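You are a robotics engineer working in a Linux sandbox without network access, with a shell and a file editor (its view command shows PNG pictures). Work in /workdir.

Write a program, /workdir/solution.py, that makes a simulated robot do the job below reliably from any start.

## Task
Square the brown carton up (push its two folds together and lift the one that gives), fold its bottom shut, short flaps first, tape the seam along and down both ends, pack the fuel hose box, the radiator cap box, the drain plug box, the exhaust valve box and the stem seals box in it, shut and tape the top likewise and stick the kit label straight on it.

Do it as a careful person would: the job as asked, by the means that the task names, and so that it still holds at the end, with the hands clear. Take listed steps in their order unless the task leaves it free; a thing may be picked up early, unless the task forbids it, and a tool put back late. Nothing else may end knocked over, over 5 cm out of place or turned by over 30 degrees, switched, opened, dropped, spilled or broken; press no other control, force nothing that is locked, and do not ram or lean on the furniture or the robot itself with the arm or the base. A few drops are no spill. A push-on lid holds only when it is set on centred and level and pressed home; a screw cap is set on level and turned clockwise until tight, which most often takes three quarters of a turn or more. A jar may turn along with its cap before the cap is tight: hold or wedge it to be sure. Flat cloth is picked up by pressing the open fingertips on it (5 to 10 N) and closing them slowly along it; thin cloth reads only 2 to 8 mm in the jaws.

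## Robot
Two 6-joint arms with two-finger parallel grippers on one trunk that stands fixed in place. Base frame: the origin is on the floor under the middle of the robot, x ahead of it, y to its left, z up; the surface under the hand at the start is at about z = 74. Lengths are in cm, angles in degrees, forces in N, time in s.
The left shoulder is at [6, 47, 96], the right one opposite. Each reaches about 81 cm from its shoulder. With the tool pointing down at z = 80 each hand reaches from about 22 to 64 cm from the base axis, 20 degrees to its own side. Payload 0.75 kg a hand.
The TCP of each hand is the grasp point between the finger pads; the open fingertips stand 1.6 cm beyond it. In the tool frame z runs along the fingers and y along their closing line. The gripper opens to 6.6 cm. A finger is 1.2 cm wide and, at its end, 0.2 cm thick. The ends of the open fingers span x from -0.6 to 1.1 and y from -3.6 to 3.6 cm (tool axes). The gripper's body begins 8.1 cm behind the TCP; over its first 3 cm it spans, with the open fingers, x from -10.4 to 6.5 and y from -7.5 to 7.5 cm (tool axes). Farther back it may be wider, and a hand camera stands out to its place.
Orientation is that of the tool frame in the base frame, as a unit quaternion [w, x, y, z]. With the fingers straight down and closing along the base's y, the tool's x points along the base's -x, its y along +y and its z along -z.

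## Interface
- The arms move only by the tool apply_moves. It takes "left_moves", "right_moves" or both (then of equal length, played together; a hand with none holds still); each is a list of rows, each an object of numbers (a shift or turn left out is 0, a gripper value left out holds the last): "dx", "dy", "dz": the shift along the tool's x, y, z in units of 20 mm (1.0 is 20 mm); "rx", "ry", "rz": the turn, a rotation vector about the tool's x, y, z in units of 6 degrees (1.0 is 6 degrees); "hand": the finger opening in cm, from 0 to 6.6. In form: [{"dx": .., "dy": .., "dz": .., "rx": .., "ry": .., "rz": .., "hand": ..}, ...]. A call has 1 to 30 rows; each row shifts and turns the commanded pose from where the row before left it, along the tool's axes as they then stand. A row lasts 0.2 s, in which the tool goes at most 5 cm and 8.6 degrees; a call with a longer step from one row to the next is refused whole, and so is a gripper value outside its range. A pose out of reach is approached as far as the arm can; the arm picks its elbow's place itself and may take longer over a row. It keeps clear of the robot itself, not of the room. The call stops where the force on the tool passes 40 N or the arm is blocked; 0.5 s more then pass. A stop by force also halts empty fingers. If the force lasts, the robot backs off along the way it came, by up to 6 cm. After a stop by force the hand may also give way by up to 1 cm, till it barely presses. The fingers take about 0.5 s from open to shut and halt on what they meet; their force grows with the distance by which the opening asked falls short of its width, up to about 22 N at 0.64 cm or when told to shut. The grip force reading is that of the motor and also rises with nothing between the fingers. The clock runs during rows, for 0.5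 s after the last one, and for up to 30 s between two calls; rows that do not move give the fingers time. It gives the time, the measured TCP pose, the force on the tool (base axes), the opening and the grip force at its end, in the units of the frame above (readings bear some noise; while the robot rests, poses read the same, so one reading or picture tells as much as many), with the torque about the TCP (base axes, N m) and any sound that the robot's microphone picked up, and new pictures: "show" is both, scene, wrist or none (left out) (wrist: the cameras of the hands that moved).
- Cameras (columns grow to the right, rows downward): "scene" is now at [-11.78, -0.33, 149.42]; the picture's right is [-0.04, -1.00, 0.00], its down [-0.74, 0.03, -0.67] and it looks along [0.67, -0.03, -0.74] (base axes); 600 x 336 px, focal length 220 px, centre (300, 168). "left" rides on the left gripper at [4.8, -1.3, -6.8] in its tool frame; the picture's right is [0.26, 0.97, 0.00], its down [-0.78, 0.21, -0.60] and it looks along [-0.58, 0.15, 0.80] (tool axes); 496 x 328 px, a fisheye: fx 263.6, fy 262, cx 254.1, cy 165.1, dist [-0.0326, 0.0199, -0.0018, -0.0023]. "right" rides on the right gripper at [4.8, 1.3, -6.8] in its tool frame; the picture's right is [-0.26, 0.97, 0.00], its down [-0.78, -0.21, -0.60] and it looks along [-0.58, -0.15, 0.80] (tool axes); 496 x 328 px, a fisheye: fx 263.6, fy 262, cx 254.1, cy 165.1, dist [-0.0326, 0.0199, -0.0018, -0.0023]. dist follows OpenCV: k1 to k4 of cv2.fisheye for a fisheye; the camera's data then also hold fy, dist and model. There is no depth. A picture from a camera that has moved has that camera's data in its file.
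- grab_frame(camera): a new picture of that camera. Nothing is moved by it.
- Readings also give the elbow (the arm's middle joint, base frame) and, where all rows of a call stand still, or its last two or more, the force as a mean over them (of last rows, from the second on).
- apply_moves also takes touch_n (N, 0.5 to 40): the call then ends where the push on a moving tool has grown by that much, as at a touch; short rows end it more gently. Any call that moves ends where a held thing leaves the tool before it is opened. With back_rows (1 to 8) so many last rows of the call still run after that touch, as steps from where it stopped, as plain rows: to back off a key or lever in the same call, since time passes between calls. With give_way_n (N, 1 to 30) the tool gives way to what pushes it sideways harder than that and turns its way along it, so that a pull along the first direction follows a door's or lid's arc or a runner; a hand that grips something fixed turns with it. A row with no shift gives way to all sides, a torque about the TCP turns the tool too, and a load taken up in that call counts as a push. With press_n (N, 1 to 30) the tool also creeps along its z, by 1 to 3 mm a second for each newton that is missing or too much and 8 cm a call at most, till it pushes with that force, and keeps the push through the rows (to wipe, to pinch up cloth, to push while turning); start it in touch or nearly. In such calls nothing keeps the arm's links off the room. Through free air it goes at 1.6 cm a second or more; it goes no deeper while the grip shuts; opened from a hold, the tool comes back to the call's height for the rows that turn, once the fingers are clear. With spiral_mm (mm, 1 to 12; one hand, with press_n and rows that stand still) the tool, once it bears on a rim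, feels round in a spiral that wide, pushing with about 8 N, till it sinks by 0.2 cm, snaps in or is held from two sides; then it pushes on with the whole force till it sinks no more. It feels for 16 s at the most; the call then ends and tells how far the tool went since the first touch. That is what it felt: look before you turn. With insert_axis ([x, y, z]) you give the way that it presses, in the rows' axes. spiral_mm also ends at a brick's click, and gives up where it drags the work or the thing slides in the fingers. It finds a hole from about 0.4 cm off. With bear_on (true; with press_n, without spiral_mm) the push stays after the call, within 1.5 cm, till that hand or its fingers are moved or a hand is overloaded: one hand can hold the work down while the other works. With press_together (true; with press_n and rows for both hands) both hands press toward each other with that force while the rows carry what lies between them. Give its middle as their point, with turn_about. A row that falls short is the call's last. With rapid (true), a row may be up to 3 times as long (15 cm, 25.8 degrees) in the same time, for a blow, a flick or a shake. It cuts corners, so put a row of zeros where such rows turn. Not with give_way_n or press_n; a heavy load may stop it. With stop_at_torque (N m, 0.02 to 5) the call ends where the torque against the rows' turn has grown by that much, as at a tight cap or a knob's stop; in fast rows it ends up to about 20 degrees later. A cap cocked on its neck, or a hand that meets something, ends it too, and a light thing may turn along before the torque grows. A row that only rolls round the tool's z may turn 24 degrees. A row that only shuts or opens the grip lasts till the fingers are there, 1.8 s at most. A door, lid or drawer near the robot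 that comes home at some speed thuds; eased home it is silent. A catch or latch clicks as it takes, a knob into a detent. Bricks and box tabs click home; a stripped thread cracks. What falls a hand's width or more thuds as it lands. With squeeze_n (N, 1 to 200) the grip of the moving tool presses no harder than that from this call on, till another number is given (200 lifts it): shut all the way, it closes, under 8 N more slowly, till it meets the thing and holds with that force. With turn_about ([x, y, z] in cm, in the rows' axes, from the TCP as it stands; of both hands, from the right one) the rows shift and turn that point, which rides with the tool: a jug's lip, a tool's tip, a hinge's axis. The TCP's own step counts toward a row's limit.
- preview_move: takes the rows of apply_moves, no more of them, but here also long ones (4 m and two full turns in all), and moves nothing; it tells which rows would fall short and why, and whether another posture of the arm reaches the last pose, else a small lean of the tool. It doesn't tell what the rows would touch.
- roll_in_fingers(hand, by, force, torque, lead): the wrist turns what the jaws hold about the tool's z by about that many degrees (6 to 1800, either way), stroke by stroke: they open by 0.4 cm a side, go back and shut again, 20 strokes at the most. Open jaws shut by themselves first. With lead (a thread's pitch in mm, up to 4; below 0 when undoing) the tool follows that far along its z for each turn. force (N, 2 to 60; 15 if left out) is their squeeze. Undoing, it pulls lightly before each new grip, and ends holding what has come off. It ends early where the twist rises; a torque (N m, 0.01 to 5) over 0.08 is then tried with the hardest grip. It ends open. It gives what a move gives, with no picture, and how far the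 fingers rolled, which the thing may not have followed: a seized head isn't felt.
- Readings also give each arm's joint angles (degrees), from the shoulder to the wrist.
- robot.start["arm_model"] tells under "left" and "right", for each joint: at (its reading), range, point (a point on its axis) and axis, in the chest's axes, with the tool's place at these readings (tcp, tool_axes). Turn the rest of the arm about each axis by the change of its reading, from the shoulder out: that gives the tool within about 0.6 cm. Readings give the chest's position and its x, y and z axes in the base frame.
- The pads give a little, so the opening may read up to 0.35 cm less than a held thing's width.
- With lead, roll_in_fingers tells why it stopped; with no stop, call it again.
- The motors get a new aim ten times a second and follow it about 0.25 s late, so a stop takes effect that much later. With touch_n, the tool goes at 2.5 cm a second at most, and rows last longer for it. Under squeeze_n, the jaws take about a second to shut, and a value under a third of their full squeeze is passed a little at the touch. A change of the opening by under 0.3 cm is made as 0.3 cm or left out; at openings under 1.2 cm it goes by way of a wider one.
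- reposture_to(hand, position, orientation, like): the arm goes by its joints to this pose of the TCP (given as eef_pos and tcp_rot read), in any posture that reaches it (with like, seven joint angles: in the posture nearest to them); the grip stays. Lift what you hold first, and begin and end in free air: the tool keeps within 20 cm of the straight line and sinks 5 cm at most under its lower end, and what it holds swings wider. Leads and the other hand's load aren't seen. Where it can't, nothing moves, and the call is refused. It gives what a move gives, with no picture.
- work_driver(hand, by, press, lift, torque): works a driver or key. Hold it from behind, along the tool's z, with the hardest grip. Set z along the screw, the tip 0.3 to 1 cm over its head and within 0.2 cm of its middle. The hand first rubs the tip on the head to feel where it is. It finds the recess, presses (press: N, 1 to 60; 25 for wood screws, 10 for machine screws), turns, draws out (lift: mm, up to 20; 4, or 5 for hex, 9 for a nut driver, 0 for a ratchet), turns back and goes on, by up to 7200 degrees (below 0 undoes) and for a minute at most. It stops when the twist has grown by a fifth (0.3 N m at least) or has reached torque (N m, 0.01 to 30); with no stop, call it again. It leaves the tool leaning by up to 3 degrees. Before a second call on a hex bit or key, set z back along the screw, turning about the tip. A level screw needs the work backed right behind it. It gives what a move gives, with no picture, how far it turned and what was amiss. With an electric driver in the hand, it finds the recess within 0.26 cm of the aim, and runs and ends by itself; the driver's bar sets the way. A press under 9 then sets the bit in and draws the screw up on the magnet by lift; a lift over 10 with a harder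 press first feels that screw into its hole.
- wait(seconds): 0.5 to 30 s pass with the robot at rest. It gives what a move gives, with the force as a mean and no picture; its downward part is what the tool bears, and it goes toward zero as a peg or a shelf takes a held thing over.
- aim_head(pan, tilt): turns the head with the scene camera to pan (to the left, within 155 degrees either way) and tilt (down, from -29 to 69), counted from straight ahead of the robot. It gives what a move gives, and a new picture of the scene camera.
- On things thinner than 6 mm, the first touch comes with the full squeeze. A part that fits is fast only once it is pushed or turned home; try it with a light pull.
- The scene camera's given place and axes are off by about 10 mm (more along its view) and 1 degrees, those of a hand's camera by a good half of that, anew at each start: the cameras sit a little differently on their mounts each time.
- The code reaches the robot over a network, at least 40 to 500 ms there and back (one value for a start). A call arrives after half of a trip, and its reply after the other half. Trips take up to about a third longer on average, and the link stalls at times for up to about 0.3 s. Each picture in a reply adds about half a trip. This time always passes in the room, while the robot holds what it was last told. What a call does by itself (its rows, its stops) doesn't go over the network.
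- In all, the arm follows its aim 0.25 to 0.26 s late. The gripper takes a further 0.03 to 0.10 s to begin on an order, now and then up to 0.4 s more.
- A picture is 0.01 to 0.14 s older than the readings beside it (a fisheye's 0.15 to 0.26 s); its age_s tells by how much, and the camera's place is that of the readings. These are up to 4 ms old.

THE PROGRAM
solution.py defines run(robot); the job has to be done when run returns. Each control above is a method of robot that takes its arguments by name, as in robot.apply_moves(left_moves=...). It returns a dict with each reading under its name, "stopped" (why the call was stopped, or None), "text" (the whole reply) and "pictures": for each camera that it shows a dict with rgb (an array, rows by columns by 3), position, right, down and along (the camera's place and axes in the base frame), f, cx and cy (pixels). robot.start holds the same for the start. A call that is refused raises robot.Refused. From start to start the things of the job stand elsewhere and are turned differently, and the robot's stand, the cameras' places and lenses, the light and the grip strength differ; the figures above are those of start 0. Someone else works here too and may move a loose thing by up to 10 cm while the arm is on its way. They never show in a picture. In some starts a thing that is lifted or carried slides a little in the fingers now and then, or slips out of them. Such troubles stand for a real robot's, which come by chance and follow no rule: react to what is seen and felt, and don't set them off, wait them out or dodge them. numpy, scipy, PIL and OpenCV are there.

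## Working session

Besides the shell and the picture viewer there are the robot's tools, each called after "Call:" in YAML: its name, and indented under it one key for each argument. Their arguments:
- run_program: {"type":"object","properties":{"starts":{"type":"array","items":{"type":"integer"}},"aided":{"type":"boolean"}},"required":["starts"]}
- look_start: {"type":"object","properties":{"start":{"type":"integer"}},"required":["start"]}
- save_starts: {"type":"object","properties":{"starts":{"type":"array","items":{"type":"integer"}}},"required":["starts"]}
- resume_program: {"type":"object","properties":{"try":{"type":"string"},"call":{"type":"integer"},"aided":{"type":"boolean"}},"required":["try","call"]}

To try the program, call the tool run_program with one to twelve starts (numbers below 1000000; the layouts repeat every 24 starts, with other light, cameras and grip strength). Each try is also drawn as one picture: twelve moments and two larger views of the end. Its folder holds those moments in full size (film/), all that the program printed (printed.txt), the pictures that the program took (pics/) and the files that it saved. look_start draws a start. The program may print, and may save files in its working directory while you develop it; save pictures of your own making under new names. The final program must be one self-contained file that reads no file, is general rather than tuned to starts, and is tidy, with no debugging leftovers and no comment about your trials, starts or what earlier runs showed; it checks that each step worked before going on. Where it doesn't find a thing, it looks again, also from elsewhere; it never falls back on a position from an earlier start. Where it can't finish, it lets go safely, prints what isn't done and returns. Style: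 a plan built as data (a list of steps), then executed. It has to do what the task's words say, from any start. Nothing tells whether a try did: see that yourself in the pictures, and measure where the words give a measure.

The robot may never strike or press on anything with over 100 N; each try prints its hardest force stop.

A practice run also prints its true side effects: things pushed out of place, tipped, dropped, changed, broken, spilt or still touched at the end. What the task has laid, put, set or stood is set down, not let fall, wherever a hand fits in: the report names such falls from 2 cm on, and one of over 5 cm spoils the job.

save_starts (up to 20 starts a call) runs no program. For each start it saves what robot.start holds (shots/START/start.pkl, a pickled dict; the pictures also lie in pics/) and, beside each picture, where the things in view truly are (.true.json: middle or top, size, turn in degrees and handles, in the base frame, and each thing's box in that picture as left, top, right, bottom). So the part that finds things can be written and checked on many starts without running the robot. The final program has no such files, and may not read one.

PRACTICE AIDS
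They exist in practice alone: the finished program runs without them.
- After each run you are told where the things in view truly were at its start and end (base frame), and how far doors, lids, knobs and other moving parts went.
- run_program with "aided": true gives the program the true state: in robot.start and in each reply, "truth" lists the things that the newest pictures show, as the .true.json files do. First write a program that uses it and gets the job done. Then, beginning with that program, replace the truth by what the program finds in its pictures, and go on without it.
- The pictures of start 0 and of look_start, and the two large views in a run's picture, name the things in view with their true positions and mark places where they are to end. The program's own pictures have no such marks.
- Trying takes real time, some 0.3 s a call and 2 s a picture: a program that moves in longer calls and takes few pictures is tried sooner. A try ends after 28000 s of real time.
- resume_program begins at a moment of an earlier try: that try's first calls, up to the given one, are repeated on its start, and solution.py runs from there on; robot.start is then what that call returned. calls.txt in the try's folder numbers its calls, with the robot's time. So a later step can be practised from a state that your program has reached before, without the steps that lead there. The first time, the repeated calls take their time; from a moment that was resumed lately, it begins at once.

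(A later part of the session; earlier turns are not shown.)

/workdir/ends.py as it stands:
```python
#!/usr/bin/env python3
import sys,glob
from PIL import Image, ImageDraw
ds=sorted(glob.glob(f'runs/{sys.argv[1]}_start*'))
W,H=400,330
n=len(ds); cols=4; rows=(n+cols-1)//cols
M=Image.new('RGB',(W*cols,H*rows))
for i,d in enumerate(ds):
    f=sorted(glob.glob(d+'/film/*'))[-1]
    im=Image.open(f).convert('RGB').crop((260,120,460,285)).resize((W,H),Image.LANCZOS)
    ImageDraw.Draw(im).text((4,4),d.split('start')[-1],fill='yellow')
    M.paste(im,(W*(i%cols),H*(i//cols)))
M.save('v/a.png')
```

Call:
run_program:
  starts: [6060,6061,6062,6063,6064,6065,6066,6067,6068,6069,6070,6071]

```text
start 6060: the program ran to its end; ended at 1320 s after 677 calls; force stops 0; side effects: none; picture: runs/172_start6060/film.png
truly, at the start (base frame, cm): brown carton middle [34.4, 8.9, 74.2], turned -81.0 degrees; fuel hose box middle [46.9, 27.6, 76.0], turned 152.0 degrees; brown carton inside top [30.0, 8.2, 82.8], turned -81.0 degrees; radiator cap box middle [44.8, 45.4, 76.0], turned -115.0 degrees; drain plug box middle [32.7, 30.0, 75.3], turned -56.0 degrees; exhaust valve box middle [63.5, 33.6, 75.4], turned 7.0 degrees; stem seals box middle [59.6, 40.6, 75.1], turned 93.0 degrees; kit label middle [56.4, -36.2, 81.5], turned -105.0 degrees; brown carton back wall middle [37.1, -7.9, 75.2], turned to 178.0 degrees (shut 90.0, open 0.0); brown carton back bottom flap middle [27.9, -9.3, 75.2], turned to 0.0 degrees (shut 90.0, open 0.0); brown carton back top flap middle [46.4, -6.4, 75.2], turned to 0.0 degrees (shut 90.0, open 0.0); brown carton left wall middle [33.9, 12.4, 74.9], turned to 2.0 degrees (shut 90.0, open 0.0); brown carton front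 bottom flap middle [25.2, 7.4, 74.2], turned to 0.0 degrees (shut 90.0, open 0.0); brown carton front top flap middle [43.7, 10.4, 74.2], turned to 0.0 degrees (shut 90.0, open 0.0); brown carton left bottom flap middle [25.0, 11.0, 74.9], turned to 0.0 degrees (shut 90.0, open 0.0); brown carton left top flap middle [42.8, 13.8, 74.9], turned to 0.0 degrees (shut 90.0, open 0.0)
truly, at the end (base frame, cm): brown carton middle [40.9, -2.2, 79.2], turned -38.0 degrees; fuel hose box middle [33.8, -9.5, 76.5], turned -128.0 degrees; brown carton inside top [35.6, -9.0, 74.8], turned -38.0 degrees; radiator cap box middle [29.2, -5.6, 79.3], turned -128.0 degrees; drain plug box middle [29.2, -5.9, 76.0], turned 51.0 degrees; exhaust valve box middle [37.4, -12.2, 76.0], turned 54.0 degrees; stem seals box middle [34.6, -9.8, 79.6], turned -128.0 degrees; kit label middle [32.6, -12.4, 84.5], turned -129.0 degrees; brown carton back top flap middle [33.3, -12.8, 84.3], turned to 90.2 degrees (shut 90.0, open 0.0); brown carton right top flap middle [41.9, -14.2, 83.9], turned to 90.1 degrees (shut 90.0, open 0.0); red tape gun middle [40.8, -42.2, 76.9], turned 89.0 degrees; brown carton back wall middle [30.7, -16.2, 79.2], turned to 92.0 degrees (shut 90.0, open 0.0); brown carton right wall middle [45.4, -16.7, 79.2], turned to 88.0 degrees (shut 90.0, open 0.0); brown carton front top flap middle [38.3, -5.6, 84.3], turned to 90.2 degrees (shut 90.0, open 0.0); brown carton left top flap middle [29.7, -4.2, 83.9], turned to 89.9 degrees (shut 90.0, open 0.0); brown carton back bottom flap middle [33.3, -12.8, 74.2], turned to 90.0 degrees (shut 90.0, open 0.0)
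truly, parts that move: brown carton back wall turns from 90 (shut) to 0 (open) degrees: 178 at the start, 69.1 to 178 on the way, 92 at the end; brown carton back bottom flap turns from 90 (shut) to 0 (open) degrees: 0 at the start, -6 to 90.3 on the way, 90 at the end; brown carton back top flap turns from 90 (shut) to 0 (open) degrees: 0 at the start, -61.4 to 90.3 on the way, 90.2 at the end; brown carton left wall turns from 90 (shut) to 0 (open) degrees: 2 at the start, 2 to 110.9 on the way, 88 at the end; brown carton front bottom flap turns from 90 (shut) to 0 (open) degrees: 0 at the start, -2.9 to 90.3 on the way, 90 at the end; brown carton front top flap turns from 90 (shut) to 0 (open) degrees: 0 at the start, -56.2 to 90.3 on the way, 90.2 at the end; brown carton left bottom flap turns from 90 (shut) to 0 (open) degrees: 0 at the start, -10.7 to 162.6 on the way, 89.7 at the end; brown carton left top flap turns from 90 (shut) to 0 (open) degrees: 0 at the start, -63.7 to 95.2 on the way, 89.9 at the end
Trouble trying to shut and tape its top: the tape does not stick.
The job is done.

start 6061: the program ran to its end; ended at 1446 s after 785 calls; force stops 0; side effects: none; picture: runs/172_start6061/film.png
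truly, at the start (base frame, cm): brown carton middle [48.3, -0.5, 74.2], turned -107.0 degrees; fuel hose box middle [46.8, 26.3, 76.0], turned 100.0 degrees; brown carton inside top [44.0, 0.8, 82.8], turned -107.0 degrees; radiator cap box middle [36.1, 25.5, 76.0], turned 144.0 degrees; drain plug box middle [27.8, 8.2, 75.3], turned -81.0 degrees; exhaust valve box middle [40.3, 43.5, 75.4], turned -132.0 degrees; stem seals box middle [56.1, 30.3, 75.1], turned -82.0 degrees; kit label middle [50.9, -39.8, 81.5], turned -87.0 degrees; brown carton back bottom flap middle [34.4, -14.0, 75.2], turned to 0.0 degrees (shut 90.0, open 0.0); brown carton front bottom flap middle [39.3, 2.2, 74.2], turned to 0.0 degrees (shut 90.0, open 0.0); brown carton left bottom flap middle [40.7, 5.5, 74.9], turned to 0.0 degrees (shut 90.0, open 0.0); brown carton back wall middle [43.4, -16.7, 75.2], turned to 178.0 degrees (shut 90.0, open 0.0); brown carton left wall middle [49.3, 2.9, 74.9], turned to 2.0 degrees (shut 90.0, open 0.0); brown carton back top flap middle [52.4, -19.4, 75.2], turned to 0.0 degrees (shut 90.0, open 0.0); brown carton front top flap middle [57.3, -3.1, 74.2], turned to 0.0 degrees (shut 90.0, open 0.0); brown carton left top flap middle [57.9, 0.3, 74.9], turned to 0.0 degrees (shut 90.0, open 0.0)
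truly, at the end (base frame, cm): brown carton middle [40.0, -3.1, 79.2], turned -39.0 degrees; fuel hose box middle [32.6, -9.8, 76.3], turned -130.0 degrees; brown carton inside top [34.6, -9.9, 74.8], turned -39.0 degrees; radiator cap box middle [27.9, -6.1, 79.3], turned -128.0 degrees; drain plug box middle [27.8, -6.3, 76.0], turned -128.0 degrees; exhaust valve box middle [35.9, -12.9, 76.0], turned -130.0 degrees; stem seals box middle [33.4, -10.0, 79.4], turned 52.0 degrees; kit label middle [31.6, -13.1, 84.5], turned -128.0 degrees; brown carton back top flap middle [31.5, -13.0, 84.3], turned to 90.1 degrees (shut 90.0, open 0.0); brown carton right top flap middle [40.6, -14.6, 83.9], turned to 90.0 degrees (shut 90.0, open 0.0); brown carton back wall middle [28.8, -16.4, 79.2], turned to 88.6 degrees (shut 90.0, open 0.0); brown carton right wall middle [43.9, -17.3, 79.2], turned to 91.4 degrees (shut 90.0, open 0.0); red tape gun middle [34.6, -53.4, 76.9], turned 78.0 degrees; brown carton front top flap middle [37.3, -6.5, 84.3], turned to 90.2 degrees (shut 90.0, open 0.0); brown carton left top flap middle [28.2, -4.9, 83.9], turned to 89.9 degrees (shut 90.0, open 0.0); brown carton back bottom flap middle [31.5, -13.0, 74.2], turned to 90.0 degrees (shut 90.0, open 0.0)
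truly, parts that move: brown carton back bottom flap turns from 90 (shut) to 0 (open) degrees: 0 at the start, -5.4 to 90.6 on the way, 90 at the end; brown carton front bottom flap turns from 90 (shut) to 0 (open) degrees: 0 at the start, -1 to 90.5 on the way, 90 at the end; brown carton left bottom flap turns from 90 (shut) to 0 (open) degrees: 0 at the start, -10.4 to 168.4 on the way, 89.7 at the end; brown carton back wall turns from 90 (shut) to 0 (open) degrees: 178 at the start, 68.4 to 178 on the way, 88.6 at the end; brown carton left wall turns from 90 (shut) to 0 (open) degrees: 2 at the start, 2 to 111.6 on the way, 91.4 at the end; brown carton back top flap turns from 90 (shut) to 0 (open) degrees: 0 at the start, -62.9 to 90.4 on the way, 90.1 at the end; brown carton front top flap turns from 90 (shut) to 0 (open) degrees: 0 at the start, -61.5 to 90.3 on the way, 90.2 at the end; brown carton left top flap turns from 90 (shut) to 0 (open) degrees: 0 at the start, -64.3 to 95 on the way, 89.9 at the end
Trouble trying to shut and tape its bottom: the tape does not stick.
The job is done.

start 6062: the program ran to its end; ended at 1124 s after 562 calls; force stops 0; side effects: none; picture: runs/172_start6062/film.png
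truly, at the start (base frame, cm): brown carton middle [43.5, 13.5, 74.2], turned -90.0 degrees; fuel hose box middle [38.9, 54.5, 76.0], turned 36.0 degrees; brown carton inside top [39.0, 13.5, 82.8], turned -90.0 degrees; radiator cap box middle [53.1, 38.1, 76.0], turned -91.0 degrees; drain plug box middle [64.7, 33.7, 75.3], turned 153.0 degrees; exhaust valve box middle [33.4, 32.0, 75.4], turned 139.0 degrees; stem seals box middle [28.2, 46.9, 75.1], turned -84.0 degrees; kit label middle [58.5, -35.5, 81.5], turned -90.0 degrees; brown carton back bottom flap middle [34.1, -3.5, 75.2], turned to 0.0 degrees (shut 90.0, open 0.0); brown carton back wall middle [43.5, -3.5, 75.2], turned to 178.0 degrees (shut 90.0, open 0.0); brown carton front bottom flap middle [34.1, 13.5, 74.2], turned to 0.0 degrees (shut 90.0, open 0.0); brown carton back top flap middle [52.9, -3.5, 75.2], turned to 0.0 degrees (shut 90.0, open 0.0); brown carton left bottom flap middle [34.5, 17.0, 74.9], turned to 0.0 degrees (shut 90.0, open 0.0); brown carton left wall middle [43.5, 17.0, 74.9], turned to 2.0 degrees (shut 90.0, open 0.0); brown carton front top flap middle [52.9, 13.5, 74.2], turned to 0.0 degrees (shut 90.0, open 0.0); brown carton left top flap middle [52.5, 17.0, 74.9], turned to 0.0 degrees (shut 90.0, open 0.0)
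truly, at the end (base frame, cm): brown carton middle [38.8, 2.4, 79.2], turned -31.0 degrees; fuel hose box middle [33.1, -5.1, 76.5], turned 58.0 degrees; brown carton inside top [34.3, -5.1, 74.8], turned -31.0 degrees; radiator cap box middle [27.9, -2.1, 79.3], turned 59.0 degrees; drain plug box middle [28.0, -2.0, 76.0], turned -122.0 degrees; exhaust valve box middle [36.9, -7.6, 76.0], turned -120.0 degrees; stem seals box middle [33.8, -5.6, 79.6], turned 59.0 degrees; kit label middle [31.3, -8.6, 84.5], turned -119.0 degrees; red tape gun middle [36.8, -36.0, 76.9], turned 93.0 degrees; brown carton back top flap middle [32.6, -9.1, 84.3], turned to 90.2 degrees (shut 90.0, open 0.0); brown carton back wall middle [30.4, -12.8, 79.2], turned to 92.1 degrees (shut 90.0, open 0.0); brown carton right top flap middle [41.3, -9.4, 83.5], turned to 95.7 degrees (shut 90.0, open 0.0); brown carton right wall middle [45.0, -11.5, 79.2], turned to 87.9 degrees (shut 90.0, open 0.0); brown carton front top flap middle [36.6, -1.3, 84.3], turned to 90.2 degrees (shut 90.0, open 0.0); brown carton back bottom flap middle [32.6, -9.1, 74.2], turned to 90.0 degrees (shut 90.0, open 0.0); brown carton left top flap middle [27.9, -1.0, 83.9], turned to 89.9 degrees (shut 90.0, open 0.0)
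truly, parts that move: brown carton back bottom flap turns from 90 (shut) to 0 (open) degrees: 0 at the start, -4.6 to 90.5 on the way, 90 at the end; brown carton back wall turns from 90 (shut) to 0 (open) degrees: 178 at the start, 68.9 to 178 on the way, 92.1 at the end; brown carton front bottom flap turns from 90 (shut) to 0 (open) degrees: 0 at the start, -1.5 to 90.5 on the way, 90 at the end; brown carton back top flap turns from 90 (shut) to 0 (open) degrees: 0 at the start, -61.8 to 90.4 on the way, 90.2 at the end; brown carton left bottom flap turns from 90 (shut) to 0 (open) degrees: 0 at the start, -11 to 165.1 on the way, 89.7 at the end; brown carton left wall turns from 90 (shut) to 0 (open) degrees: 2 at the start, 2 to 111.1 on the way, 87.9 at the end; brown carton front top flap turns from 90 (shut) to 0 (open) degrees: 0 at the start, -59.8 to 90.3 on the way, 90.2 at the end; brown carton left top flap turns from 90 (shut) to 0 (open) degrees: 0 at the start, -67.4 to 95.9 on the way, 89.9 at the end
The job is done.

start 6063: the program ran to its end; ended at 1194 s after 627 calls; force stops 0; side effects: none; picture: runs/172_start6063/film.png
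truly, at the start (base frame, cm): brown carton middle [31.9, -1.6, 74.2], turned -90.0 degrees; fuel hose box middle [52.4, -8.0, 76.0], turned -119.0 degrees; brown carton inside top [27.4, -1.7, 82.8], turned -90.0 degrees; radiator cap box middle [38.9, 27.1, 76.0], turned -124.0 degrees; drain plug box middle [26.9, 20.0, 75.3], turned -76.0 degrees; exhaust valve box middle [62.4, 16.9, 75.4], turned -177.0 degrees; stem seals box middle [31.9, 42.4, 75.1], turned -74.0 degrees; kit label middle [42.2, -41.7, 81.5], turned -87.0 degrees; brown carton left wall middle [31.9, 1.9, 74.9], turned to 2.0 degrees (shut 90.0, open 0.0); brown carton left bottom flap middle [22.9, 1.8, 74.9], turned to 0.0 degrees (shut 90.0, open 0.0); brown carton front bottom flap middle [22.5, -1.7, 74.2], turned to 0.0 degrees (shut 90.0, open 0.0); brown carton back wall middle [32.0, -18.6, 75.2], turned to 178.0 degrees (shut 90.0, open 0.0); brown carton left top flap middle [40.9, 1.9, 74.9], turned to 0.0 degrees (shut 90.0, open 0.0); brown carton back bottom flap middle [22.6, -18.7, 75.2], turned to 0.0 degrees (shut 90.0, open 0.0); brown carton front top flap middle [41.3, -1.6, 74.2], turned to 0.0 degrees (shut 90.0, open 0.0); brown carton back top flap middle [41.4, -18.6, 75.2], turned to 0.0 degrees (shut 90.0, open 0.0)
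truly, at the end (base frame, cm): brown carton middle [41.0, -2.6, 79.2], turned -40.0 degrees; fuel hose box middle [33.6, -9.4, 76.5], turned 51.0 degrees; brown carton inside top [35.4, -9.2, 74.8], turned -40.0 degrees; radiator cap box middle [28.9, -5.5, 79.3], turned -131.0 degrees; drain plug box middle [29.0, -5.4, 76.0], turned -131.0 degrees; exhaust valve box middle [36.0, -13.4, 76.0], turned -129.0 degrees; stem seals box middle [34.2, -9.7, 79.6], turned 51.0 degrees; kit label middle [32.3, -13.3, 84.5], turned -131.0 degrees; brown carton back top flap middle [32.8, -12.8, 84.3], turned to 90.0 degrees (shut 90.0, open 0.0); brown carton right top flap middle [41.4, -14.5, 83.9], turned to 90.0 degrees (shut 90.0, open 0.0); brown carton back wall middle [30.0, -16.1, 79.2], turned to 91.1 degrees (shut 90.0, open 0.0); label feeder middle [44.8, -41.6, 77.7], turned -87.0 degrees; brown carton right wall middle [44.8, -17.2, 79.2], turned to 88.9 degrees (shut 90.0, open 0.0); red tape gun middle [29.6, -51.4, 76.9], turned 90.0 degrees; brown carton front top flap middle [38.2, -5.9, 84.3], turned to 90.2 degrees (shut 90.0, open 0.0); brown carton left top flap middle [29.5, -4.2, 83.9], turned to 89.9 degrees (shut 90.0, open 0.0)
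truly, parts that move: brown carton left wall turns from 90 (shut) to 0 (open) degrees: 2 at the start, 2 to 112 on the way, 88.9 at the end; brown carton left bottom flap turns from 90 (shut) to 0 (open) degrees: 0 at the start, -10.9 to 161.3 on the way, 89.7 at the end; brown carton front bottom flap turns from 90 (shut) to 0 (open) degrees: 0 at the start, -3.7 to 90.3 on the way, 90 at the end; brown carton back wall turns from 90 (shut) to 0 (open) degrees: 178 at the start, 68 to 178 on the way, 91.1 at the end; brown carton left top flap turns from 90 (shut) to 0 (open) degrees: 0 at the start, -64.6 to 96.2 on the way, 89.9 at the end; brown carton back bottom flap turns from 90 (shut) to 0 (open) degrees: 0 at the start, -4.9 to 90.3 on the way, 90 at the end; brown carton front top flap turns from 90 (shut) to 0 (open) degrees: 0 at the start, -54.4 to 90.3 on the way, 90.2 at the end; brown carton back top flap turns from 90 (shut) to 0 (open) degrees: 0 at the start, -61.8 to 90.3 on the way, 90 at the end
The job is done.

start 6064: the program ran to its end; ended at 1334 s after 625 calls; force stops 0; side effects: none; picture: runs/172_start6064/film.png
truly, at the start (base frame, cm): brown carton middle [46.1, 12.9, 74.2], turned -82.0 degrees; fuel hose box middle [61.7, 32.5, 76.0], turned -132.0 degrees; brown carton inside top [41.7, 12.3, 82.8], turned -82.0 degrees; radiator cap box middle [50.1, 36.3, 76.0], turned 50.0 degrees; drain plug box middle [35.1, 42.2, 75.3], turned 53.0 degrees; exhaust valve box middle [66.1, 18.0, 75.4], turned 93.0 degrees; stem seals box middle [60.7, 49.8, 75.1], turned -5.0 degrees; kit label middle [46.5, -22.8, 81.5], turned -85.0 degrees; brown carton back bottom flap middle [39.1, -5.2, 75.2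], turned to 0.0 degrees (shut 90.0, open 0.0); brown carton front bottom flap middle [36.8, 11.7, 74.2], turned to 0.0 degrees (shut 90.0, open 0.0); brown carton left bottom flap middle [36.7, 15.2, 74.9], turned to 0.0 degrees (shut 90.0, open 0.0); brown carton back wall middle [48.4, -3.9, 75.2], turned to 178.0 degrees (shut 90.0, open 0.0); brown carton left wall middle [45.6, 16.4, 74.9], turned to 2.0 degrees (shut 90.0, open 0.0); label feeder middle [49.1, -22.6, 77.7], turned -85.0 degrees; brown carton back top flap middle [57.7, -2.6, 75.2], turned to 0.0 degrees (shut 90.0, open 0.0); brown carton front top flap middle [55.4, 14.2, 74.2], turned to 0.0 degrees (shut 90.0, open 0.0)
truly, at the end (base frame, cm): brown carton middle [38.4, 6.1, 79.2], turned -27.0 degrees; fuel hose box middle [33.2, -1.7, 76.5], turned -118.0 degrees; brown carton inside top [34.4, -1.6, 74.8], turned -27.0 degrees; radiator cap box middle [27.3, 1.3, 79.3], turned 61.0 degrees; drain plug box middle [27.9, 1.2, 76.0], turned 62.0 degrees; exhaust valve box middle [36.9, -3.7, 76.0], turned 63.0 degrees; stem seals box middle [33.5, -1.9, 79.6], turned 62.0 degrees; kit label middle [31.7, -5.0, 84.5], turned -117.0 degrees; red tape gun middle [33.8, -36.7, 76.9], turned 91.0 degrees; label feeder middle [49.1, -22.6, 77.7], turned -85.0 degrees; brown carton back top flap middle [32.7, -5.7, 84.3], turned to 90.1 degrees (shut 90.0, open 0.0); brown carton back wall middle [30.8, -9.5, 79.2], turned to 91.3 degrees (shut 90.0, open 0.0); brown carton right top flap middle [41.5, -5.4, 83.9], turned to 90.0 degrees (shut 90.0, open 0.0); brown carton front top flap middle [36.4, 2.2, 84.3], turned to 90.2 degrees (shut 90.0, open 0.0); brown carton left top flap middle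 [27.6, 2.0, 83.9], turned to 89.9 degrees (shut 90.0, open 0.0); brown carton right wall middle [45.4, -7.3, 79.2], turned to 88.7 degrees (shut 90.0, open 0.0)
truly, parts that move: brown carton back bottom flap turns from 90 (shut) to 0 (open) degrees: 0 at the start, -5.9 to 90.5 on the way, 90 at the end; brown carton front bottom flap turns from 90 (shut) to 0 (open) degrees: 0 at the start, -3.1 to 90.5 on the way, 90 at the end; brown carton left bottom flap turns from 90 (shut) to 0 (open) degrees: 0 at the start, -10.2 to 165.8 on the way, 89.7 at the end; brown carton back wall turns from 90 (shut) to 0 (open) degrees: 178 at the start, 63.8 to 178 on the way, 91.3 at the end; brown carton left wall turns from 90 (shut) to 0 (open) degrees: 2 at the start, 2 to 116.2 on the way, 88.7 at the end; brown carton back top flap turns from 90 (shut) to 0 (open) degrees: 0 at the start, -61.8 to 90.3 on the way, 90.1 at the end; brown carton front top flap turns from 90 (shut) to 0 (open) degrees: 0 at the start, -64 to 90.3 on the way, 90.2 at the end; brown carton left top flap turns from 90 (shut) to 0 (open) degrees: 0 at the start, -69.4 to 100.9 on the way, 89.9 at the end
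The job is done.

start 6065: the program ran to its end; ended at 1162 s after 601 calls; force stops 0; side effects: none; picture: runs/172_start6065/film.png
truly, at the start (base frame, cm): brown carton middle [43.5, 8.5, 74.2], turned -90.0 degrees; fuel hose box middle [51.4, 30.1, 76.0], turned 20.0 degrees; brown carton inside top [39.0, 8.5, 82.8], turned -90.0 degrees; radiator cap box middle [38.2, 49.3, 76.0], turned 33.0 degrees; drain plug box middle [32.3, 27.0, 75.3], turned 145.0 degrees; exhaust valve box middle [54.2, 45.5, 75.4], turned -31.0 degrees; stem seals box middle [42.6, 40.5, 75.1], turned 1.0 degrees; kit label middle [58.5, -40.5, 81.5], turned -90.0 degrees; brown carton back bottom flap middle [34.1, -8.5, 75.2], turned to 0.0 degrees (shut 90.0, open 0.0); brown carton front bottom flap middle [34.1, 8.5, 74.2], turned to 0.0 degrees (shut 90.0, open 0.0); brown carton left bottom flap middle [34.5, 12.0, 74.9], turned to 0.0 degrees (shut 90.0, open 0.0); brown carton back wall middle [43.5, -8.5, 75.2], turned to 178.0 degrees (shut 90.0, open 0.0); brown carton left wall middle [43.5, 12.0, 74.9], turned to 2.0 degrees (shut 90.0, open 0.0); brown carton back top flap middle [52.9, -8.5, 75.2], turned to 0.0 degrees (shut 90.0, open 0.0); brown carton front top flap middle [52.9, 8.5, 74.2], turned to 0.0 degrees (shut 90.0, open 0.0); brown carton left top flap middle [52.5, 12.0, 74.9], turned to 0.0 degrees (shut 90.0, open 0.0)
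truly, at the end (base frame, cm): brown carton middle [39.5, -1.3, 79.2], turned -37.0 degrees; fuel hose box middle [33.0, -8.2, 76.5], turned 54.0 degrees; brown carton inside top [34.3, -8.2, 74.8], turned -37.0 degrees; radiator cap box middle [28.0, -4.7, 79.3], turned 53.0 degrees; drain plug box middle [28.0, -4.6, 76.0], turned -127.0 degrees; exhaust valve box middle [36.6, -10.8, 76.0], turned 55.0 degrees; stem seals box middle [33.6, -8.5, 79.6], turned 54.0 degrees; kit label middle [31.5, -11.7, 84.5], turned -128.0 degrees; red tape gun middle [35.5, -40.1, 76.9], turned 91.0 degrees; brown carton back top flap middle [32.1, -12.1, 84.3], turned to 90.1 degrees (shut 90.0, open 0.0); brown carton right top flap middle [40.8, -13.3, 83.5], turned to 95.8 degrees (shut 90.0, open 0.0); brown carton back wall middle [29.5, -15.5, 79.2], turned to 92.1 degrees (shut 90.0, open 0.0); brown carton right wall middle [44.3, -15.7, 79.2], turned to 87.9 degrees (shut 90.0, open 0.0); brown carton front top flap middle [36.9, -4.7, 84.3], turned to 90.2 degrees (shut 90.0, open 0.0); brown carton left top flap middle [28.3, -3.6, 83.9], turned to 89.9 degrees (shut 90.0, open 0.0); brown carton back bottom flap middle [32.1, -12.1, 74.2], turned to 90.0 degrees (shut 90.0, open 0.0)
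truly, parts that move: brown carton back bottom flap turns from 90 (shut) to 0 (open) degrees: 0 at the start, -5.1 to 90.6 on the way, 90 at the end; brown carton front bottom flap turns from 90 (shut) to 0 (open) degrees: 0 at the start, -1.5 to 90.6 on the way, 90 at the end; brown carton left bottom flap turns from 90 (shut) to 0 (open) degrees: 0 at the start, -10.1 to 164.4 on the way, 89.7 at the end; brown carton back wall turns from 90 (shut) to 0 (open) degrees: 178 at the start, 66.3 to 178 on the way, 92.1 at the end; brown carton left wall turns from 90 (shut) to 0 (open) degrees: 2 at the start, 2 to 113.7 on the way, 87.9 at the end; brown carton back top flap turns from 90 (shut) to 0 (open) degrees: 0 at the start, -58.8 to 90.4 on the way, 90.1 at the end; brown carton front top flap turns from 90 (shut) to 0 (open) degrees: 0 at the start, -58 to 90.3 on the way, 90.2 at the end; brown carton left top flap turns from 90 (shut) to 0 (open) degrees: 0 at the start, -64.8 to 95.5 on the way, 89.9 at the end
The job is done.

start 6066: the program ran to its end; ended at 1124 s after 591 calls; force stops 0; side effects: none; picture: runs/172_start6066/film.png
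truly, at the start (base frame, cm): fuel hose box middle [41.8, 16.7, 76.0], turned -81.0 degrees; brown carton inside top [37.7, -3.1, 82.8], turned -102.0 degrees; radiator cap box middle [42.1, 41.9, 76.0], turned -43.0 degrees; drain plug box middle [29.7, 20.1, 75.3], turned -92.0 degrees; exhaust valve box middle [61.1, 29.2, 75.4], turned 88.0 degrees; stem seals box middle [42.6, 29.2, 75.1], turned 171.0 degrees; kit label middle [61.6, -45.8, 81.5], turned -77.0 degrees; brown carton front bottom flap middle [32.9, -2.1, 74.2], turned to 0.0 degrees (shut 90.0, open 0.0); brown carton left bottom flap middle [34.0, 1.3, 74.9], turned to 0.0 degrees (shut 90.0, open 0.0); brown carton back bottom flap middle [29.3, -18.7, 75.2], turned to 0.0 degrees (shut 90.0, open 0.0); brown carton left wall middle [42.8, -0.6, 74.9], turned to 2.0 degrees (shut 90.0, open 0.0); brown carton back wall middle [38.4, -20.7, 75.2], turned to 178.0 degrees (shut 90.0, open 0.0); brown carton front top flap middle [51.2, -6.1, 74.2], turned to 0.0 degrees (shut 90.0, open 0.0); brown carton left top flap middle [51.6, -2.5, 74.9], turned to 0.0 degrees (shut 90.0, open 0.0); brown carton back top flap middle [47.6, -22.7, 75.2], turned to 0.0 degrees (shut 90.0, open 0.0)
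truly, at the end (base frame, cm): brown carton middle [41.3, -2.6, 79.2], turned -39.0 degrees; fuel hose box middle [34.4, -9.4, 76.3], turned 52.0 degrees; brown carton inside top [35.9, -9.4, 74.8], turned -39.0 degrees; radiator cap box middle [29.6, -5.5, 79.3], turned 52.0 degrees; drain plug box middle [29.5, -6.1, 76.0], turned -128.0 degrees; exhaust valve box middle [37.8, -12.5, 76.1], turned -128.0 degrees; stem seals box middle [34.7, -9.2, 79.4], turned -128.0 degrees; kit label middle [33.0, -12.5, 84.5], turned -130.0 degrees; brown carton back top flap middle [33.4, -13.0, 84.3], turned to 90.1 degrees (shut 90.0, open 0.0); brown carton right top flap middle [42.1, -14.5, 83.9], turned to 90.0 degrees (shut 90.0, open 0.0); brown carton back wall middle [30.7, -16.4, 79.2], turned to 91.3 degrees (shut 90.0, open 0.0); brown carton right wall middle [45.5, -17.2, 79.2], turned to 88.7 degrees (shut 90.0, open 0.0); red tape gun middle [40.4, -50.5, 76.9], turned 103.0 degrees; brown carton front top flap middle [38.6, -6.0, 84.3], turned to 90.2 degrees (shut 90.0, open 0.0); brown carton left top flap middle [30.0, -4.5, 83.9], turned to 89.9 degrees (shut 90.0, open 0.0); brown carton back bottom flap middle [33.4, -13.0, 74.2], turned to 90.0 degrees (shut 90.0, open 0.0)
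truly, parts that move: brown carton front bottom flap turns from 90 (shut) to 0 (open) degrees: 0 at the start, -1.5 to 90.5 on the way, 90 at the end; brown carton left bottom flap turns from 90 (shut) to 0 (open) degrees: 0 at the start, -10.9 to 163.4 on the way, 89.7 at the end; brown carton back bottom flap turns from 90 (shut) to 0 (open) degrees: 0 at the start, -5.5 to 90.4 on the way, 90 at the end; brown carton left wall turns from 90 (shut) to 0 (open) degrees: 2 at the start, 2 to 111.2 on the way, 88.7 at the end; brown carton back wall turns from 90 (shut) to 0 (open) degrees: 178 at the start, 68.8 to 178 on the way, 91.3 at the end; brown carton front top flap turns from 90 (shut) to 0 (open) degrees: 0 at the start, -60 to 90.3 on the way, 90.2 at the end; brown carton left top flap turns from 90 (shut) to 0 (open) degrees: 0 at the start, -62.5 to 95.5 on the way, 89.9 at the end; brown carton back top flap turns from 90 (shut) to 0 (open) degrees: 0 at the start, -62.3 to 90.3 on the way, 90.1 at the end
The job is done.

start 6067: the program ran to its end; ended at 1322 s after 572 calls; force stops 0; side effects: none; picture: runs/172_start6067/film.png
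truly, at the start (base frame, cm): brown carton middle [38.5, 8.5, 74.2], turned -90.0 degrees; fuel hose box middle [59.1, 12.4, 76.0], turned -95.0 degrees; brown carton inside top [34.0, 8.5, 82.8], turned -90.0 degrees; radiator cap box middle [26.0, 41.9, 76.0], turned 32.0 degrees; drain plug box middle [25.0, 30.6, 75.3], turned 110.0 degrees; exhaust valve box middle [56.1, 35.8, 75.4], turned 62.0 degrees; stem seals box middle [45.3, 49.1, 75.1], turned -178.0 degrees; kit label middle [53.5, -40.5, 81.5], turned -90.0 degrees; brown carton back bottom flap middle [29.1, -8.5, 75.2], turned to 0.0 degrees (shut 90.0, open 0.0); brown carton back wall middle [38.5, -8.5, 75.2], turned to 178.0 degrees (shut 90.0, open 0.0); brown carton front bottom flap middle [29.1, 8.5, 74.2], turned to 0.0 degrees (shut 90.0, open 0.0); brown carton left bottom flap middle [29.5, 12.0, 74.9], turned to 0.0 degrees (shut 90.0, open 0.0); brown carton left wall middle [38.5, 12.0, 74.9], turned to 2.0 degrees (shut 90.0, open 0.0); brown carton back top flap middle [47.9, -8.5, 75.2], turned to 0.0 degrees (shut 90.0, open 0.0); brown carton front top flap middle [47.9, 8.5, 74.2], turned to 0.0 degrees (shut 90.0, open 0.0); brown carton left top flap middle [47.5, 12.0, 74.9], turned to 0.0 degrees (shut 90.0, open 0.0)
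truly, at the end (base frame, cm): brown carton middle [40.5, -1.8, 79.2], turned -40.0 degrees; fuel hose box middle [33.5, -8.7, 76.3], turned 51.0 degrees; brown carton inside top [35.0, -8.4, 74.8], turned -40.0 degrees; radiator cap box middle [28.7, -5.0, 79.3], turned 50.0 degrees; drain plug box middle [28.9, -5.0, 76.0], turned 50.0 degrees; exhaust valve box middle [37.0, -11.2, 76.0], turned 52.0 degrees; stem seals box middle [34.0, -8.9, 79.4], turned -129.0 degrees; kit label middle [32.1, -11.8, 84.5], turned -131.0 degrees; red tape gun middle [30.1, -40.2, 76.9], turned 91.0 degrees; brown carton back top flap middle [32.6, -12.1, 84.3], turned to 89.9 degrees (shut 90.0, open 0.0); brown carton right top flap middle [41.1, -13.7, 83.4], turned to 97.2 degrees (shut 90.0, open 0.0); brown carton back wall middle [29.8, -15.4, 79.2], turned to 91.9 degrees (shut 90.0, open 0.0); brown carton right wall middle [44.5, -16.4, 79.2], turned to 88.1 degrees (shut 90.0, open 0.0); brown carton front top flap middle [37.8, -5.1, 84.3], turned to 90.2 degrees (shut 90.0, open 0.0); brown carton left top flap middle [29.2, -3.4, 83.9], turned to 89.9 degrees (shut 90.0, open 0.0); brown carton right bottom flap middle [41.1, -13.7, 74.5], turned to 89.7 degrees (shut 90.0, open 0.0)
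truly, parts that move: brown carton back bottom flap turns from 90 (shut) to 0 (open) degrees: 0 at the start, -4.7 to 90.4 on the way, 90 at the end; brown carton back wall turns from 90 (shut) to 0 (open) degrees: 178 at the start, 70.7 to 178 on the way, 91.9 at the end; brown carton front bottom flap turns from 90 (shut) to 0 (open) degrees: 0 at the start, -1.5 to 90.5 on the way, 90 at the end; brown carton left bottom flap turns from 90 (shut) to 0 (open) degrees: 0 at the start, -10.6 to 163.6 on the way, 89.7 at the end; brown carton left wall turns from 90 (shut) to 0 (open) degrees: 2 at the start, 2 to 109.3 on the way, 88.1 at the end; brown carton back top flap turns from 90 (shut) to 0 (open) degrees: 0 at the start, -60.9 to 90.5 on the way, 89.9 at the end; brown carton front top flap turns from 90 (shut) to 0 (open) degrees: 0 at the start, -55.8 to 90.3 on the way, 90.2 at the end; brown carton left top flap turns from 90 (shut) to 0 (open) degrees: 0 at the start, -64.7 to 95.3 on the way, 89.9 at the end
The job is done.

start 6068: the program ran to its end; ended at 1155 s after 612 calls; force stops 0; side effects: none; picture: runs/172_start6068/film.png
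truly, at the start (base frame, cm): brown carton middle [43.5, 8.5, 74.2], turned -90.0 degrees; fuel hose box middle [58.3, 41.1, 76.0], turned -84.0 degrees; brown carton inside top [39.0, 8.5, 82.8], turned -90.0 degrees; radiator cap box middle [31.4, 44.1, 76.0], turned 81.0 degrees; drain plug box middle [37.1, 30.8, 75.3], turned -90.0 degrees; exhaust valve box middle [55.1, 27.4, 75.4], turned -110.0 degrees; stem seals box middle [48.8, 39.6, 75.1], turned 108.0 degrees; kit label middle [58.5, -40.5, 81.5], turned -90.0 degrees; brown carton front bottom flap middle [34.1, 8.5, 74.2], turned to 0.0 degrees (shut 90.0, open 0.0); brown carton back bottom flap middle [34.1, -8.5, 75.2], turned to 0.0 degrees (shut 90.0, open 0.0); brown carton left bottom flap middle [34.5, 12.0, 74.9], turned to 0.0 degrees (shut 90.0, open 0.0); brown carton back wall middle [43.5, -8.5, 75.2], turned to 178.0 degrees (shut 90.0, open 0.0); brown carton left wall middle [43.5, 12.0, 74.9], turned to 2.0 degrees (shut 90.0, open 0.0); brown carton front top flap middle [52.9, 8.5, 74.2], turned to 0.0 degrees (shut 90.0, open 0.0); brown carton left top flap middle [52.5, 12.0, 74.9], turned to 0.0 degrees (shut 90.0, open 0.0); brown carton back top flap middle [52.9, -8.5, 75.2], turned to 0.0 degrees (shut 90.0, open 0.0)
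truly, at the end (base frame, cm): brown carton middle [39.7, -1.5, 79.2], turned -38.0 degrees; fuel hose box middle [32.9, -8.7, 76.5], turned -128.0 degrees; brown carton inside top [34.4, -8.4, 74.8], turned -38.0 degrees; radiator cap box middle [28.1, -4.9, 79.3], turned 52.0 degrees; drain plug box middle [28.1, -4.9, 76.0], turned -128.0 degrees; exhaust valve box middle [36.7, -11.2, 76.0], turned -127.0 degrees; stem seals box middle [33.6, -9.1, 79.6], turned -128.0 degrees; kit label middle [32.1, -12.0, 84.5], turned -128.0 degrees; red tape gun middle [36.1, -40.3, 76.9], turned 91.0 degrees; brown carton back top flap middle [32.2, -12.1, 84.3], turned to 90.1 degrees (shut 90.0, open 0.0); brown carton right top flap middle [40.8, -13.4, 83.9], turned to 90.0 degrees (shut 90.0, open 0.0); brown carton back wall middle [29.5, -15.5, 79.2], turned to 91.7 degrees (shut 90.0, open 0.0); brown carton right wall middle [44.3, -15.9, 79.2], turned to 88.3 degrees (shut 90.0, open 0.0); brown carton front top flap middle [37.1, -4.9, 84.3], turned to 90.2 degrees (shut 90.0, open 0.0); brown carton left top flap middle [28.5, -3.6, 83.9], turned to 89.9 degrees (shut 90.0, open 0.0); brown carton back bottom flap middle [32.2, -12.1, 74.2], turned to 90.0 degrees (shut 90.0, open 0.0)
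truly, parts that move: brown carton front bottom flap turns from 90 (shut) to 0 (open) degrees: 0 at the start, -1.5 to 90.5 on the way, 90 at the end; brown carton back bottom flap turns from 90 (shut) to 0 (open) degrees: 0 at the start, -6.3 to 90.4 on the way, 90 at the end; brown carton left bottom flap turns from 90 (shut) to 0 (open) degrees: 0 at the start, -10.6 to 167.4 on the way, 89.7 at the end; brown carton back wall turns from 90 (shut) to 0 (open) degrees: 178 at the start, 68.7 to 178 on the way, 91.7 at the end; brown carton left wall turns from 90 (shut) to 0 (open) degrees: 2 at the start, 2 to 111.3 on the way, 88.3 at the end; brown carton front top flap turns from 90 (shut) to 0 (open) degrees: 0 at the start, -59.7 to 90.3 on the way, 90.2 at the end; brown carton left top flap turns from 90 (shut) to 0 (open) degrees: 0 at the start, -65.4 to 96.8 on the way, 89.9 at the end; brown carton back top flap turns from 90 (shut) to 0 (open) degrees: 0 at the start, -59.5 to 90.3 on the way, 90.1 at the end
The job is done.

start 6069: the program ran to its end; ended at 1066 s after 573 calls; force stops 0; side effects: none; picture: runs/172_start6069/film.png
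truly, at the start (base frame, cm): brown carton middle [43.5, -1.5, 74.2], turned -90.0 degrees; fuel hose box middle [45.6, 19.8, 76.0], turned -154.0 degrees; brown carton inside top [39.0, -1.5, 82.8], turned -90.0 degrees; radiator cap box middle [30.4, 32.7, 76.0], turned 104.0 degrees; drain plug box middle [31.7, 22.5, 75.3], turned 98.0 degrees; exhaust valve box middle [36.3, 44.2, 75.4], turned -66.0 degrees; stem seals box middle [43.3, 29.1, 75.1], turned 179.0 degrees; kit label middle [63.8, -50.9, 81.5], turned -53.0 degrees; brown carton back bottom flap middle [34.1, -18.5, 75.2], turned to 0.0 degrees (shut 90.0, open 0.0); brown carton front bottom flap middle [34.1, -1.5, 74.2], turned to 0.0 degrees (shut 90.0, open 0.0); brown carton left bottom flap middle [34.5, 2.0, 74.9], turned to 0.0 degrees (shut 90.0, open 0.0); brown carton back wall middle [43.5, -18.5, 75.2], turned to 178.0 degrees (shut 90.0, open 0.0); brown carton left wall middle [43.5, 2.0, 74.9], turned to 2.0 degrees (shut 90.0, open 0.0); brown carton back top flap middle [52.9, -18.5, 75.2], turned to 0.0 degrees (shut 90.0, open 0.0); brown carton left top flap middle [52.5, 2.0, 74.9], turned to 0.0 degrees (shut 90.0, open 0.0); brown carton front top flap middle [52.9, -1.5, 74.2], turned to 0.0 degrees (shut 90.0, open 0.0)
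truly, at the end (base frame, cm): brown carton middle [40.0, -2.6, 79.2], turned -39.0 degrees; fuel hose box middle [32.7, -9.7, 76.5], turned -130.0 degrees; brown carton inside top [34.5, -9.3, 74.8], turned -39.0 degrees; radiator cap box middle [28.0, -5.7, 79.3], turned 50.0 degrees; drain plug box middle [28.0, -5.9, 76.0], turned 49.0 degrees; exhaust valve box middle [36.1, -12.3, 76.0], turned 51.0 degrees; stem seals box middle [33.7, -9.4, 79.6], turned -131.0 degrees; kit label middle [31.4, -12.1, 84.5], turned -130.0 degrees; brown carton back top flap middle [32.1, -12.9, 84.3], turned to 90.2 degrees (shut 90.0, open 0.0); brown carton right top flap middle [40.7, -14.5, 83.3], turned to 98.3 degrees (shut 90.0, open 0.0); brown carton back wall middle [29.3, -16.3, 79.2], turned to 91.5 degrees (shut 90.0, open 0.0); red tape gun middle [38.5, -46.3, 76.9], turned 110.0 degrees; brown carton right wall middle [44.1, -17.1, 79.2], turned to 88.5 degrees (shut 90.0, open 0.0); brown carton front top flap middle [37.2, -5.9, 84.3], turned to 90.2 degrees (shut 90.0, open 0.0); brown carton left top flap middle [28.6, -4.3, 83.9], turned to 90.0 degrees (shut 90.0, open 0.0); brown carton back bottom flap middle [32.1, -12.9, 74.2], turned to 90.0 degrees (shut 90.0, open 0.0)
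truly, parts that move: brown carton back bottom flap turns from 90 (shut) to 0 (open) degrees: 0 at the start, -5.9 to 90.3 on the way, 90 at the end; brown carton front bottom flap turns from 90 (shut) to 0 (open) degrees: 0 at the start, -1.8 to 90.3 on the way, 90 at the end; brown carton left bottom flap turns from 90 (shut) to 0 (open) degrees: 0 at the start, -10.9 to 160.6 on the way, 89.7 at the end; brown carton back wall turns from 90 (shut) to 0 (open) degrees: 178 at the start, 69.5 to 178 on the way, 91.5 at the end; brown carton left wall turns from 90 (shut) to 0 (open) degrees: 2 at the start, 2 to 110.5 on the way, 88.5 at the end; brown carton back top flap turns from 90 (shut) to 0 (open) degrees: 0 at the start, -61.4 to 90.6 on the way, 90.2 at the end; brown carton left top flap turns from 90 (shut) to 0 (open) degrees: 0 at the start, -62.7 to 95.3 on the way, 90 at the end; brown carton front top flap turns from 90 (shut) to 0 (open) degrees: 0 at the start, -57.2 to 90.3 on the way, 90.2 at the end
The job is done.

start 6070: the program ran to its end; ended at 1454 s after 646 calls; force stops 0; side effects: none; picture: runs/172_start6070/film.png
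truly, at the start (base frame, cm): brown carton middle [34.9, 6.9, 74.2], turned -87.0 degrees; fuel hose box middle [40.6, 29.9, 76.0], turned -16.0 degrees; brown carton inside top [30.4, 6.7, 82.8], turned -87.0 degrees; radiator cap box middle [28.9, 42.6, 76.0], turned 129.0 degrees; drain plug box middle [24.7, 26.2, 75.3], turned 45.0 degrees; exhaust valve box middle [56.6, 7.4, 75.4], turned 91.0 degrees; stem seals box middle [54.6, 30.6, 75.1], turned -123.0 degrees; kit label middle [62.5, -35.3, 81.5], turned -115.0 degrees; brown carton back wall middle [35.8, -10.0, 75.2], turned to 178.0 degrees (shut 90.0, open 0.0); brown carton back bottom flap middle [26.5, -10.6, 75.2], turned to 0.0 degrees (shut 90.0, open 0.0); brown carton back top flap middle [45.2, -9.5, 75.2], turned to 0.0 degrees (shut 90.0, open 0.0); brown carton left wall middle [34.7, 10.4, 74.9], turned to 2.0 degrees (shut 90.0, open 0.0); brown carton front bottom flap middle [25.5, 6.4, 74.2], turned to 0.0 degrees (shut 90.0, open 0.0); brown carton front top flap middle [44.2, 7.5, 74.2], turned to 0.0 degrees (shut 90.0, open 0.0); brown carton left bottom flap middle [25.7, 9.9, 74.9], turned to 0.0 degrees (shut 90.0, open 0.0); brown carton left top flap middle [43.7, 10.9, 74.9], turned to 0.0 degrees (shut 90.0, open 0.0)
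truly, at the end (base frame, cm): brown carton middle [40.1, -2.2, 79.2], turned -40.0 degrees; fuel hose box middle [33.0, -9.4, 76.5], turned 52.0 degrees; brown carton inside top [34.6, -8.9, 74.8], turned -40.0 degrees; radiator cap box middle [27.8, -5.5, 79.3], turned -129.0 degrees; drain plug box middle [28.5, -5.4, 76.0], turned 51.0 degrees; exhaust valve box middle [36.5, -11.7, 76.0], turned 52.0 degrees; stem seals box middle [33.4, -9.7, 79.6], turned -129.0 degrees; kit label middle [31.5, -11.9, 84.5], turned -128.0 degrees; brown carton back top flap middle [32.2, -12.5, 84.3], turned to 90.0 degrees (shut 90.0, open 0.0); brown carton right top flap middle [40.8, -14.2, 83.2], turned to 99.4 degrees (shut 90.0, open 0.0); brown carton back wall middle [29.4, -15.9, 79.2], turned to 91.7 degrees (shut 90.0, open 0.0); red tape gun middle [36.2, -47.0, 76.9], turned 98.0 degrees; brown carton right wall middle [44.2, -16.8, 79.2], turned to 88.3 degrees (shut 90.0, open 0.0); brown carton front top flap middle [37.4, -5.5, 84.3], turned to 90.2 degrees (shut 90.0, open 0.0); brown carton left top flap middle [28.8, -3.9, 83.9], turned to 89.9 degrees (shut 90.0, open 0.0); brown carton right bottom flap middle [40.8, -14.1, 74.5], turned to 89.7 degrees (shut 90.0, open 0.0)
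truly, parts that move: brown carton back wall turns from 90 (shut) to 0 (open) degrees: 178 at the start, 65.6 to 178 on the way, 91.7 at the end; brown carton back bottom flap turns from 90 (shut) to 0 (open) degrees: 0 at the start, -5.2 to 90.5 on the way, 90 at the end; brown carton back top flap turns from 90 (shut) to 0 (open) degrees: 0 at the start, -62.6 to 90.6 on the way, 90 at the end; brown carton left wall turns from 90 (shut) to 0 (open) degrees: 2 at the start, 2 to 114.4 on the way, 88.3 at the end; brown carton front bottom flap turns from 90 (shut) to 0 (open) degrees: 0 at the start, -1.5 to 90.5 on the way, 90 at the end; brown carton front top flap turns from 90 (shut) to 0 (open) degrees: 0 at the start, -56.7 to 90.3 on the way, 90.2 at the end; brown carton left bottom flap turns from 90 (shut) to 0 (open) degrees: 0 at the start, -10.8 to 163 on the way, 89.7 at the end; brown carton left top flap turns from 90 (shut) to 0 (open) degrees: 0 at the start, -62.9 to 94.9 on the way, 89.9 at the end
Trouble trying to make room for the carton: the held thing slipped out.
The job is done.

start 6071: the program ran to its end; ended at 1450 s after 674 calls; force stops 0; side effects: none; picture: runs/172_start6071/film.png
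truly, at the start (base frame, cm): brown carton middle [31.6, 13.2, 74.2], turned -80.0 degrees; fuel hose box middle [39.7, 31.8, 76.0], turned -177.0 degrees; brown carton inside top [27.2, 12.4, 82.8], turned -80.0 degrees; radiator cap box middle [43.4, 39.6, 76.0], turned -22.0 degrees; drain plug box middle [30.9, 42.0, 75.3], turned 29.0 degrees; exhaust valve box middle [50.9, 14.6, 75.4], turned -79.0 degrees; stem seals box middle [26.5, 31.2, 75.1], turned -96.0 degrees; kit label middle [43.4, -32.4, 81.5], turned -65.0 degrees; brown carton back wall middle [34.5, -3.6, 75.2], turned to 178.0 degrees (shut 90.0, open 0.0); brown carton back bottom flap middle [25.2, -5.1, 75.2], turned to 0.0 degrees (shut 90.0, open 0.0); brown carton front bottom flap middle [22.4, 11.6, 74.2], turned to 0.0 degrees (shut 90.0, open 0.0); brown carton back top flap middle [43.7, -2.0, 75.2], turned to 0.0 degrees (shut 90.0, open 0.0); brown carton left wall middle [31.1, 16.6, 74.9], turned to 2.0 degrees (shut 90.0, open 0.0); brown carton left bottom flap middle [22.2, 15.1, 74.9], turned to 0.0 degrees (shut 90.0, open 0.0); brown carton front top flap middle [40.9, 14.7, 74.2], turned to 0.0 degrees (shut 90.0, open 0.0); brown carton left top flap middle [39.9, 18.1, 74.9], turned to 0.0 degrees (shut 90.0, open 0.0)
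truly, at the end (base frame, cm): brown carton middle [36.5, 4.8, 79.2], turned -31.0 degrees; fuel hose box middle [30.7, -3.4, 76.5], turned -121.0 degrees; brown carton inside top [32.1, -2.6, 74.8], turned -31.0 degrees; radiator cap box middle [25.3, -0.2, 79.3], turned 59.0 degrees; drain plug box middle [25.4, -0.3, 76.0], turned 59.0 degrees; exhaust valve box middle [34.4, -5.5, 76.0], turned -119.0 degrees; stem seals box middle [31.2, -3.9, 79.6], turned -121.0 degrees; kit label middle [29.6, -6.6, 84.5], turned -121.0 degrees; red tape gun middle [29.5, -35.1, 76.9], turned 89.0 degrees; label feeder middle [45.8, -31.3, 77.7], turned -65.0 degrees; brown carton back top flap middle [30.4, -6.7, 84.3], turned to 90.1 degrees (shut 90.0, open 0.0); brown carton back wall middle [28.2, -10.4, 79.2], turned to 92.1 degrees (shut 90.0, open 0.0); brown carton right top flap middle [39.1, -7.0, 83.5], turned to 96.0 degrees (shut 90.0, open 0.0); brown carton right wall middle [42.8, -9.0, 79.2], turned to 87.9 degrees (shut 90.0, open 0.0); brown carton front top flap middle [34.3, 1.1, 84.3], turned to 90.2 degrees (shut 90.0, open 0.0); brown carton left top flap middle [25.7, 1.3, 83.9], turned to 90.0 degrees (shut 90.0, open 0.0)
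truly, parts that move: brown carton back wall turns from 90 (shut) to 0 (open) degrees: 178 at the start, 69.5 to 178 on the way, 92.1 at the end; brown carton back bottom flap turns from 90 (shut) to 0 (open) degrees: 0 at the start, -5.9 to 90.7 on the way, 90 at the end; brown carton front bottom flap turns from 90 (shut) to 0 (open) degrees: 0 at the start, -2.6 to 90.6 on the way, 90 at the end; brown carton back top flap turns from 90 (shut) to 0 (open) degrees: 0 at the start, -61.3 to 90.4 on the way, 90.1 at the end; brown carton left wall turns from 90 (shut) to 0 (open) degrees: 2 at the start, 2 to 110.5 on the way, 87.9 at the end; brown carton left bottom flap turns from 90 (shut) to 0 (open) degrees: 0 at the start, -10.3 to 167.6 on the way, 89.7 at the end; brown carton front top flap turns from 90 (shut) to 0 (open) degrees: 0 at the start, -64 to 90.3 on the way, 90.2 at the end; brown carton left top flap turns from 90 (shut) to 0 (open) degrees: 0 at the start, -67.5 to 99.2 on the way, 90 at the end
Trouble trying to shut and tape its top: the tape does not stick.
The job is done.
```

```bash
cd /workdir && ./ends.py 172 && cp v/a.png v/b.png && ./seams.py 172; cmp final.py solution.py && echo clean
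```

```text
6060 1 1; 6061 1 1; 6062 0 0; 6063 0 0; 6064 1 1; 6065 1 1; 6066 1 1; 6067 1 1; 6068 1 1; 6069 1 1; 6070 1 1; 6071 1 1; clean
```

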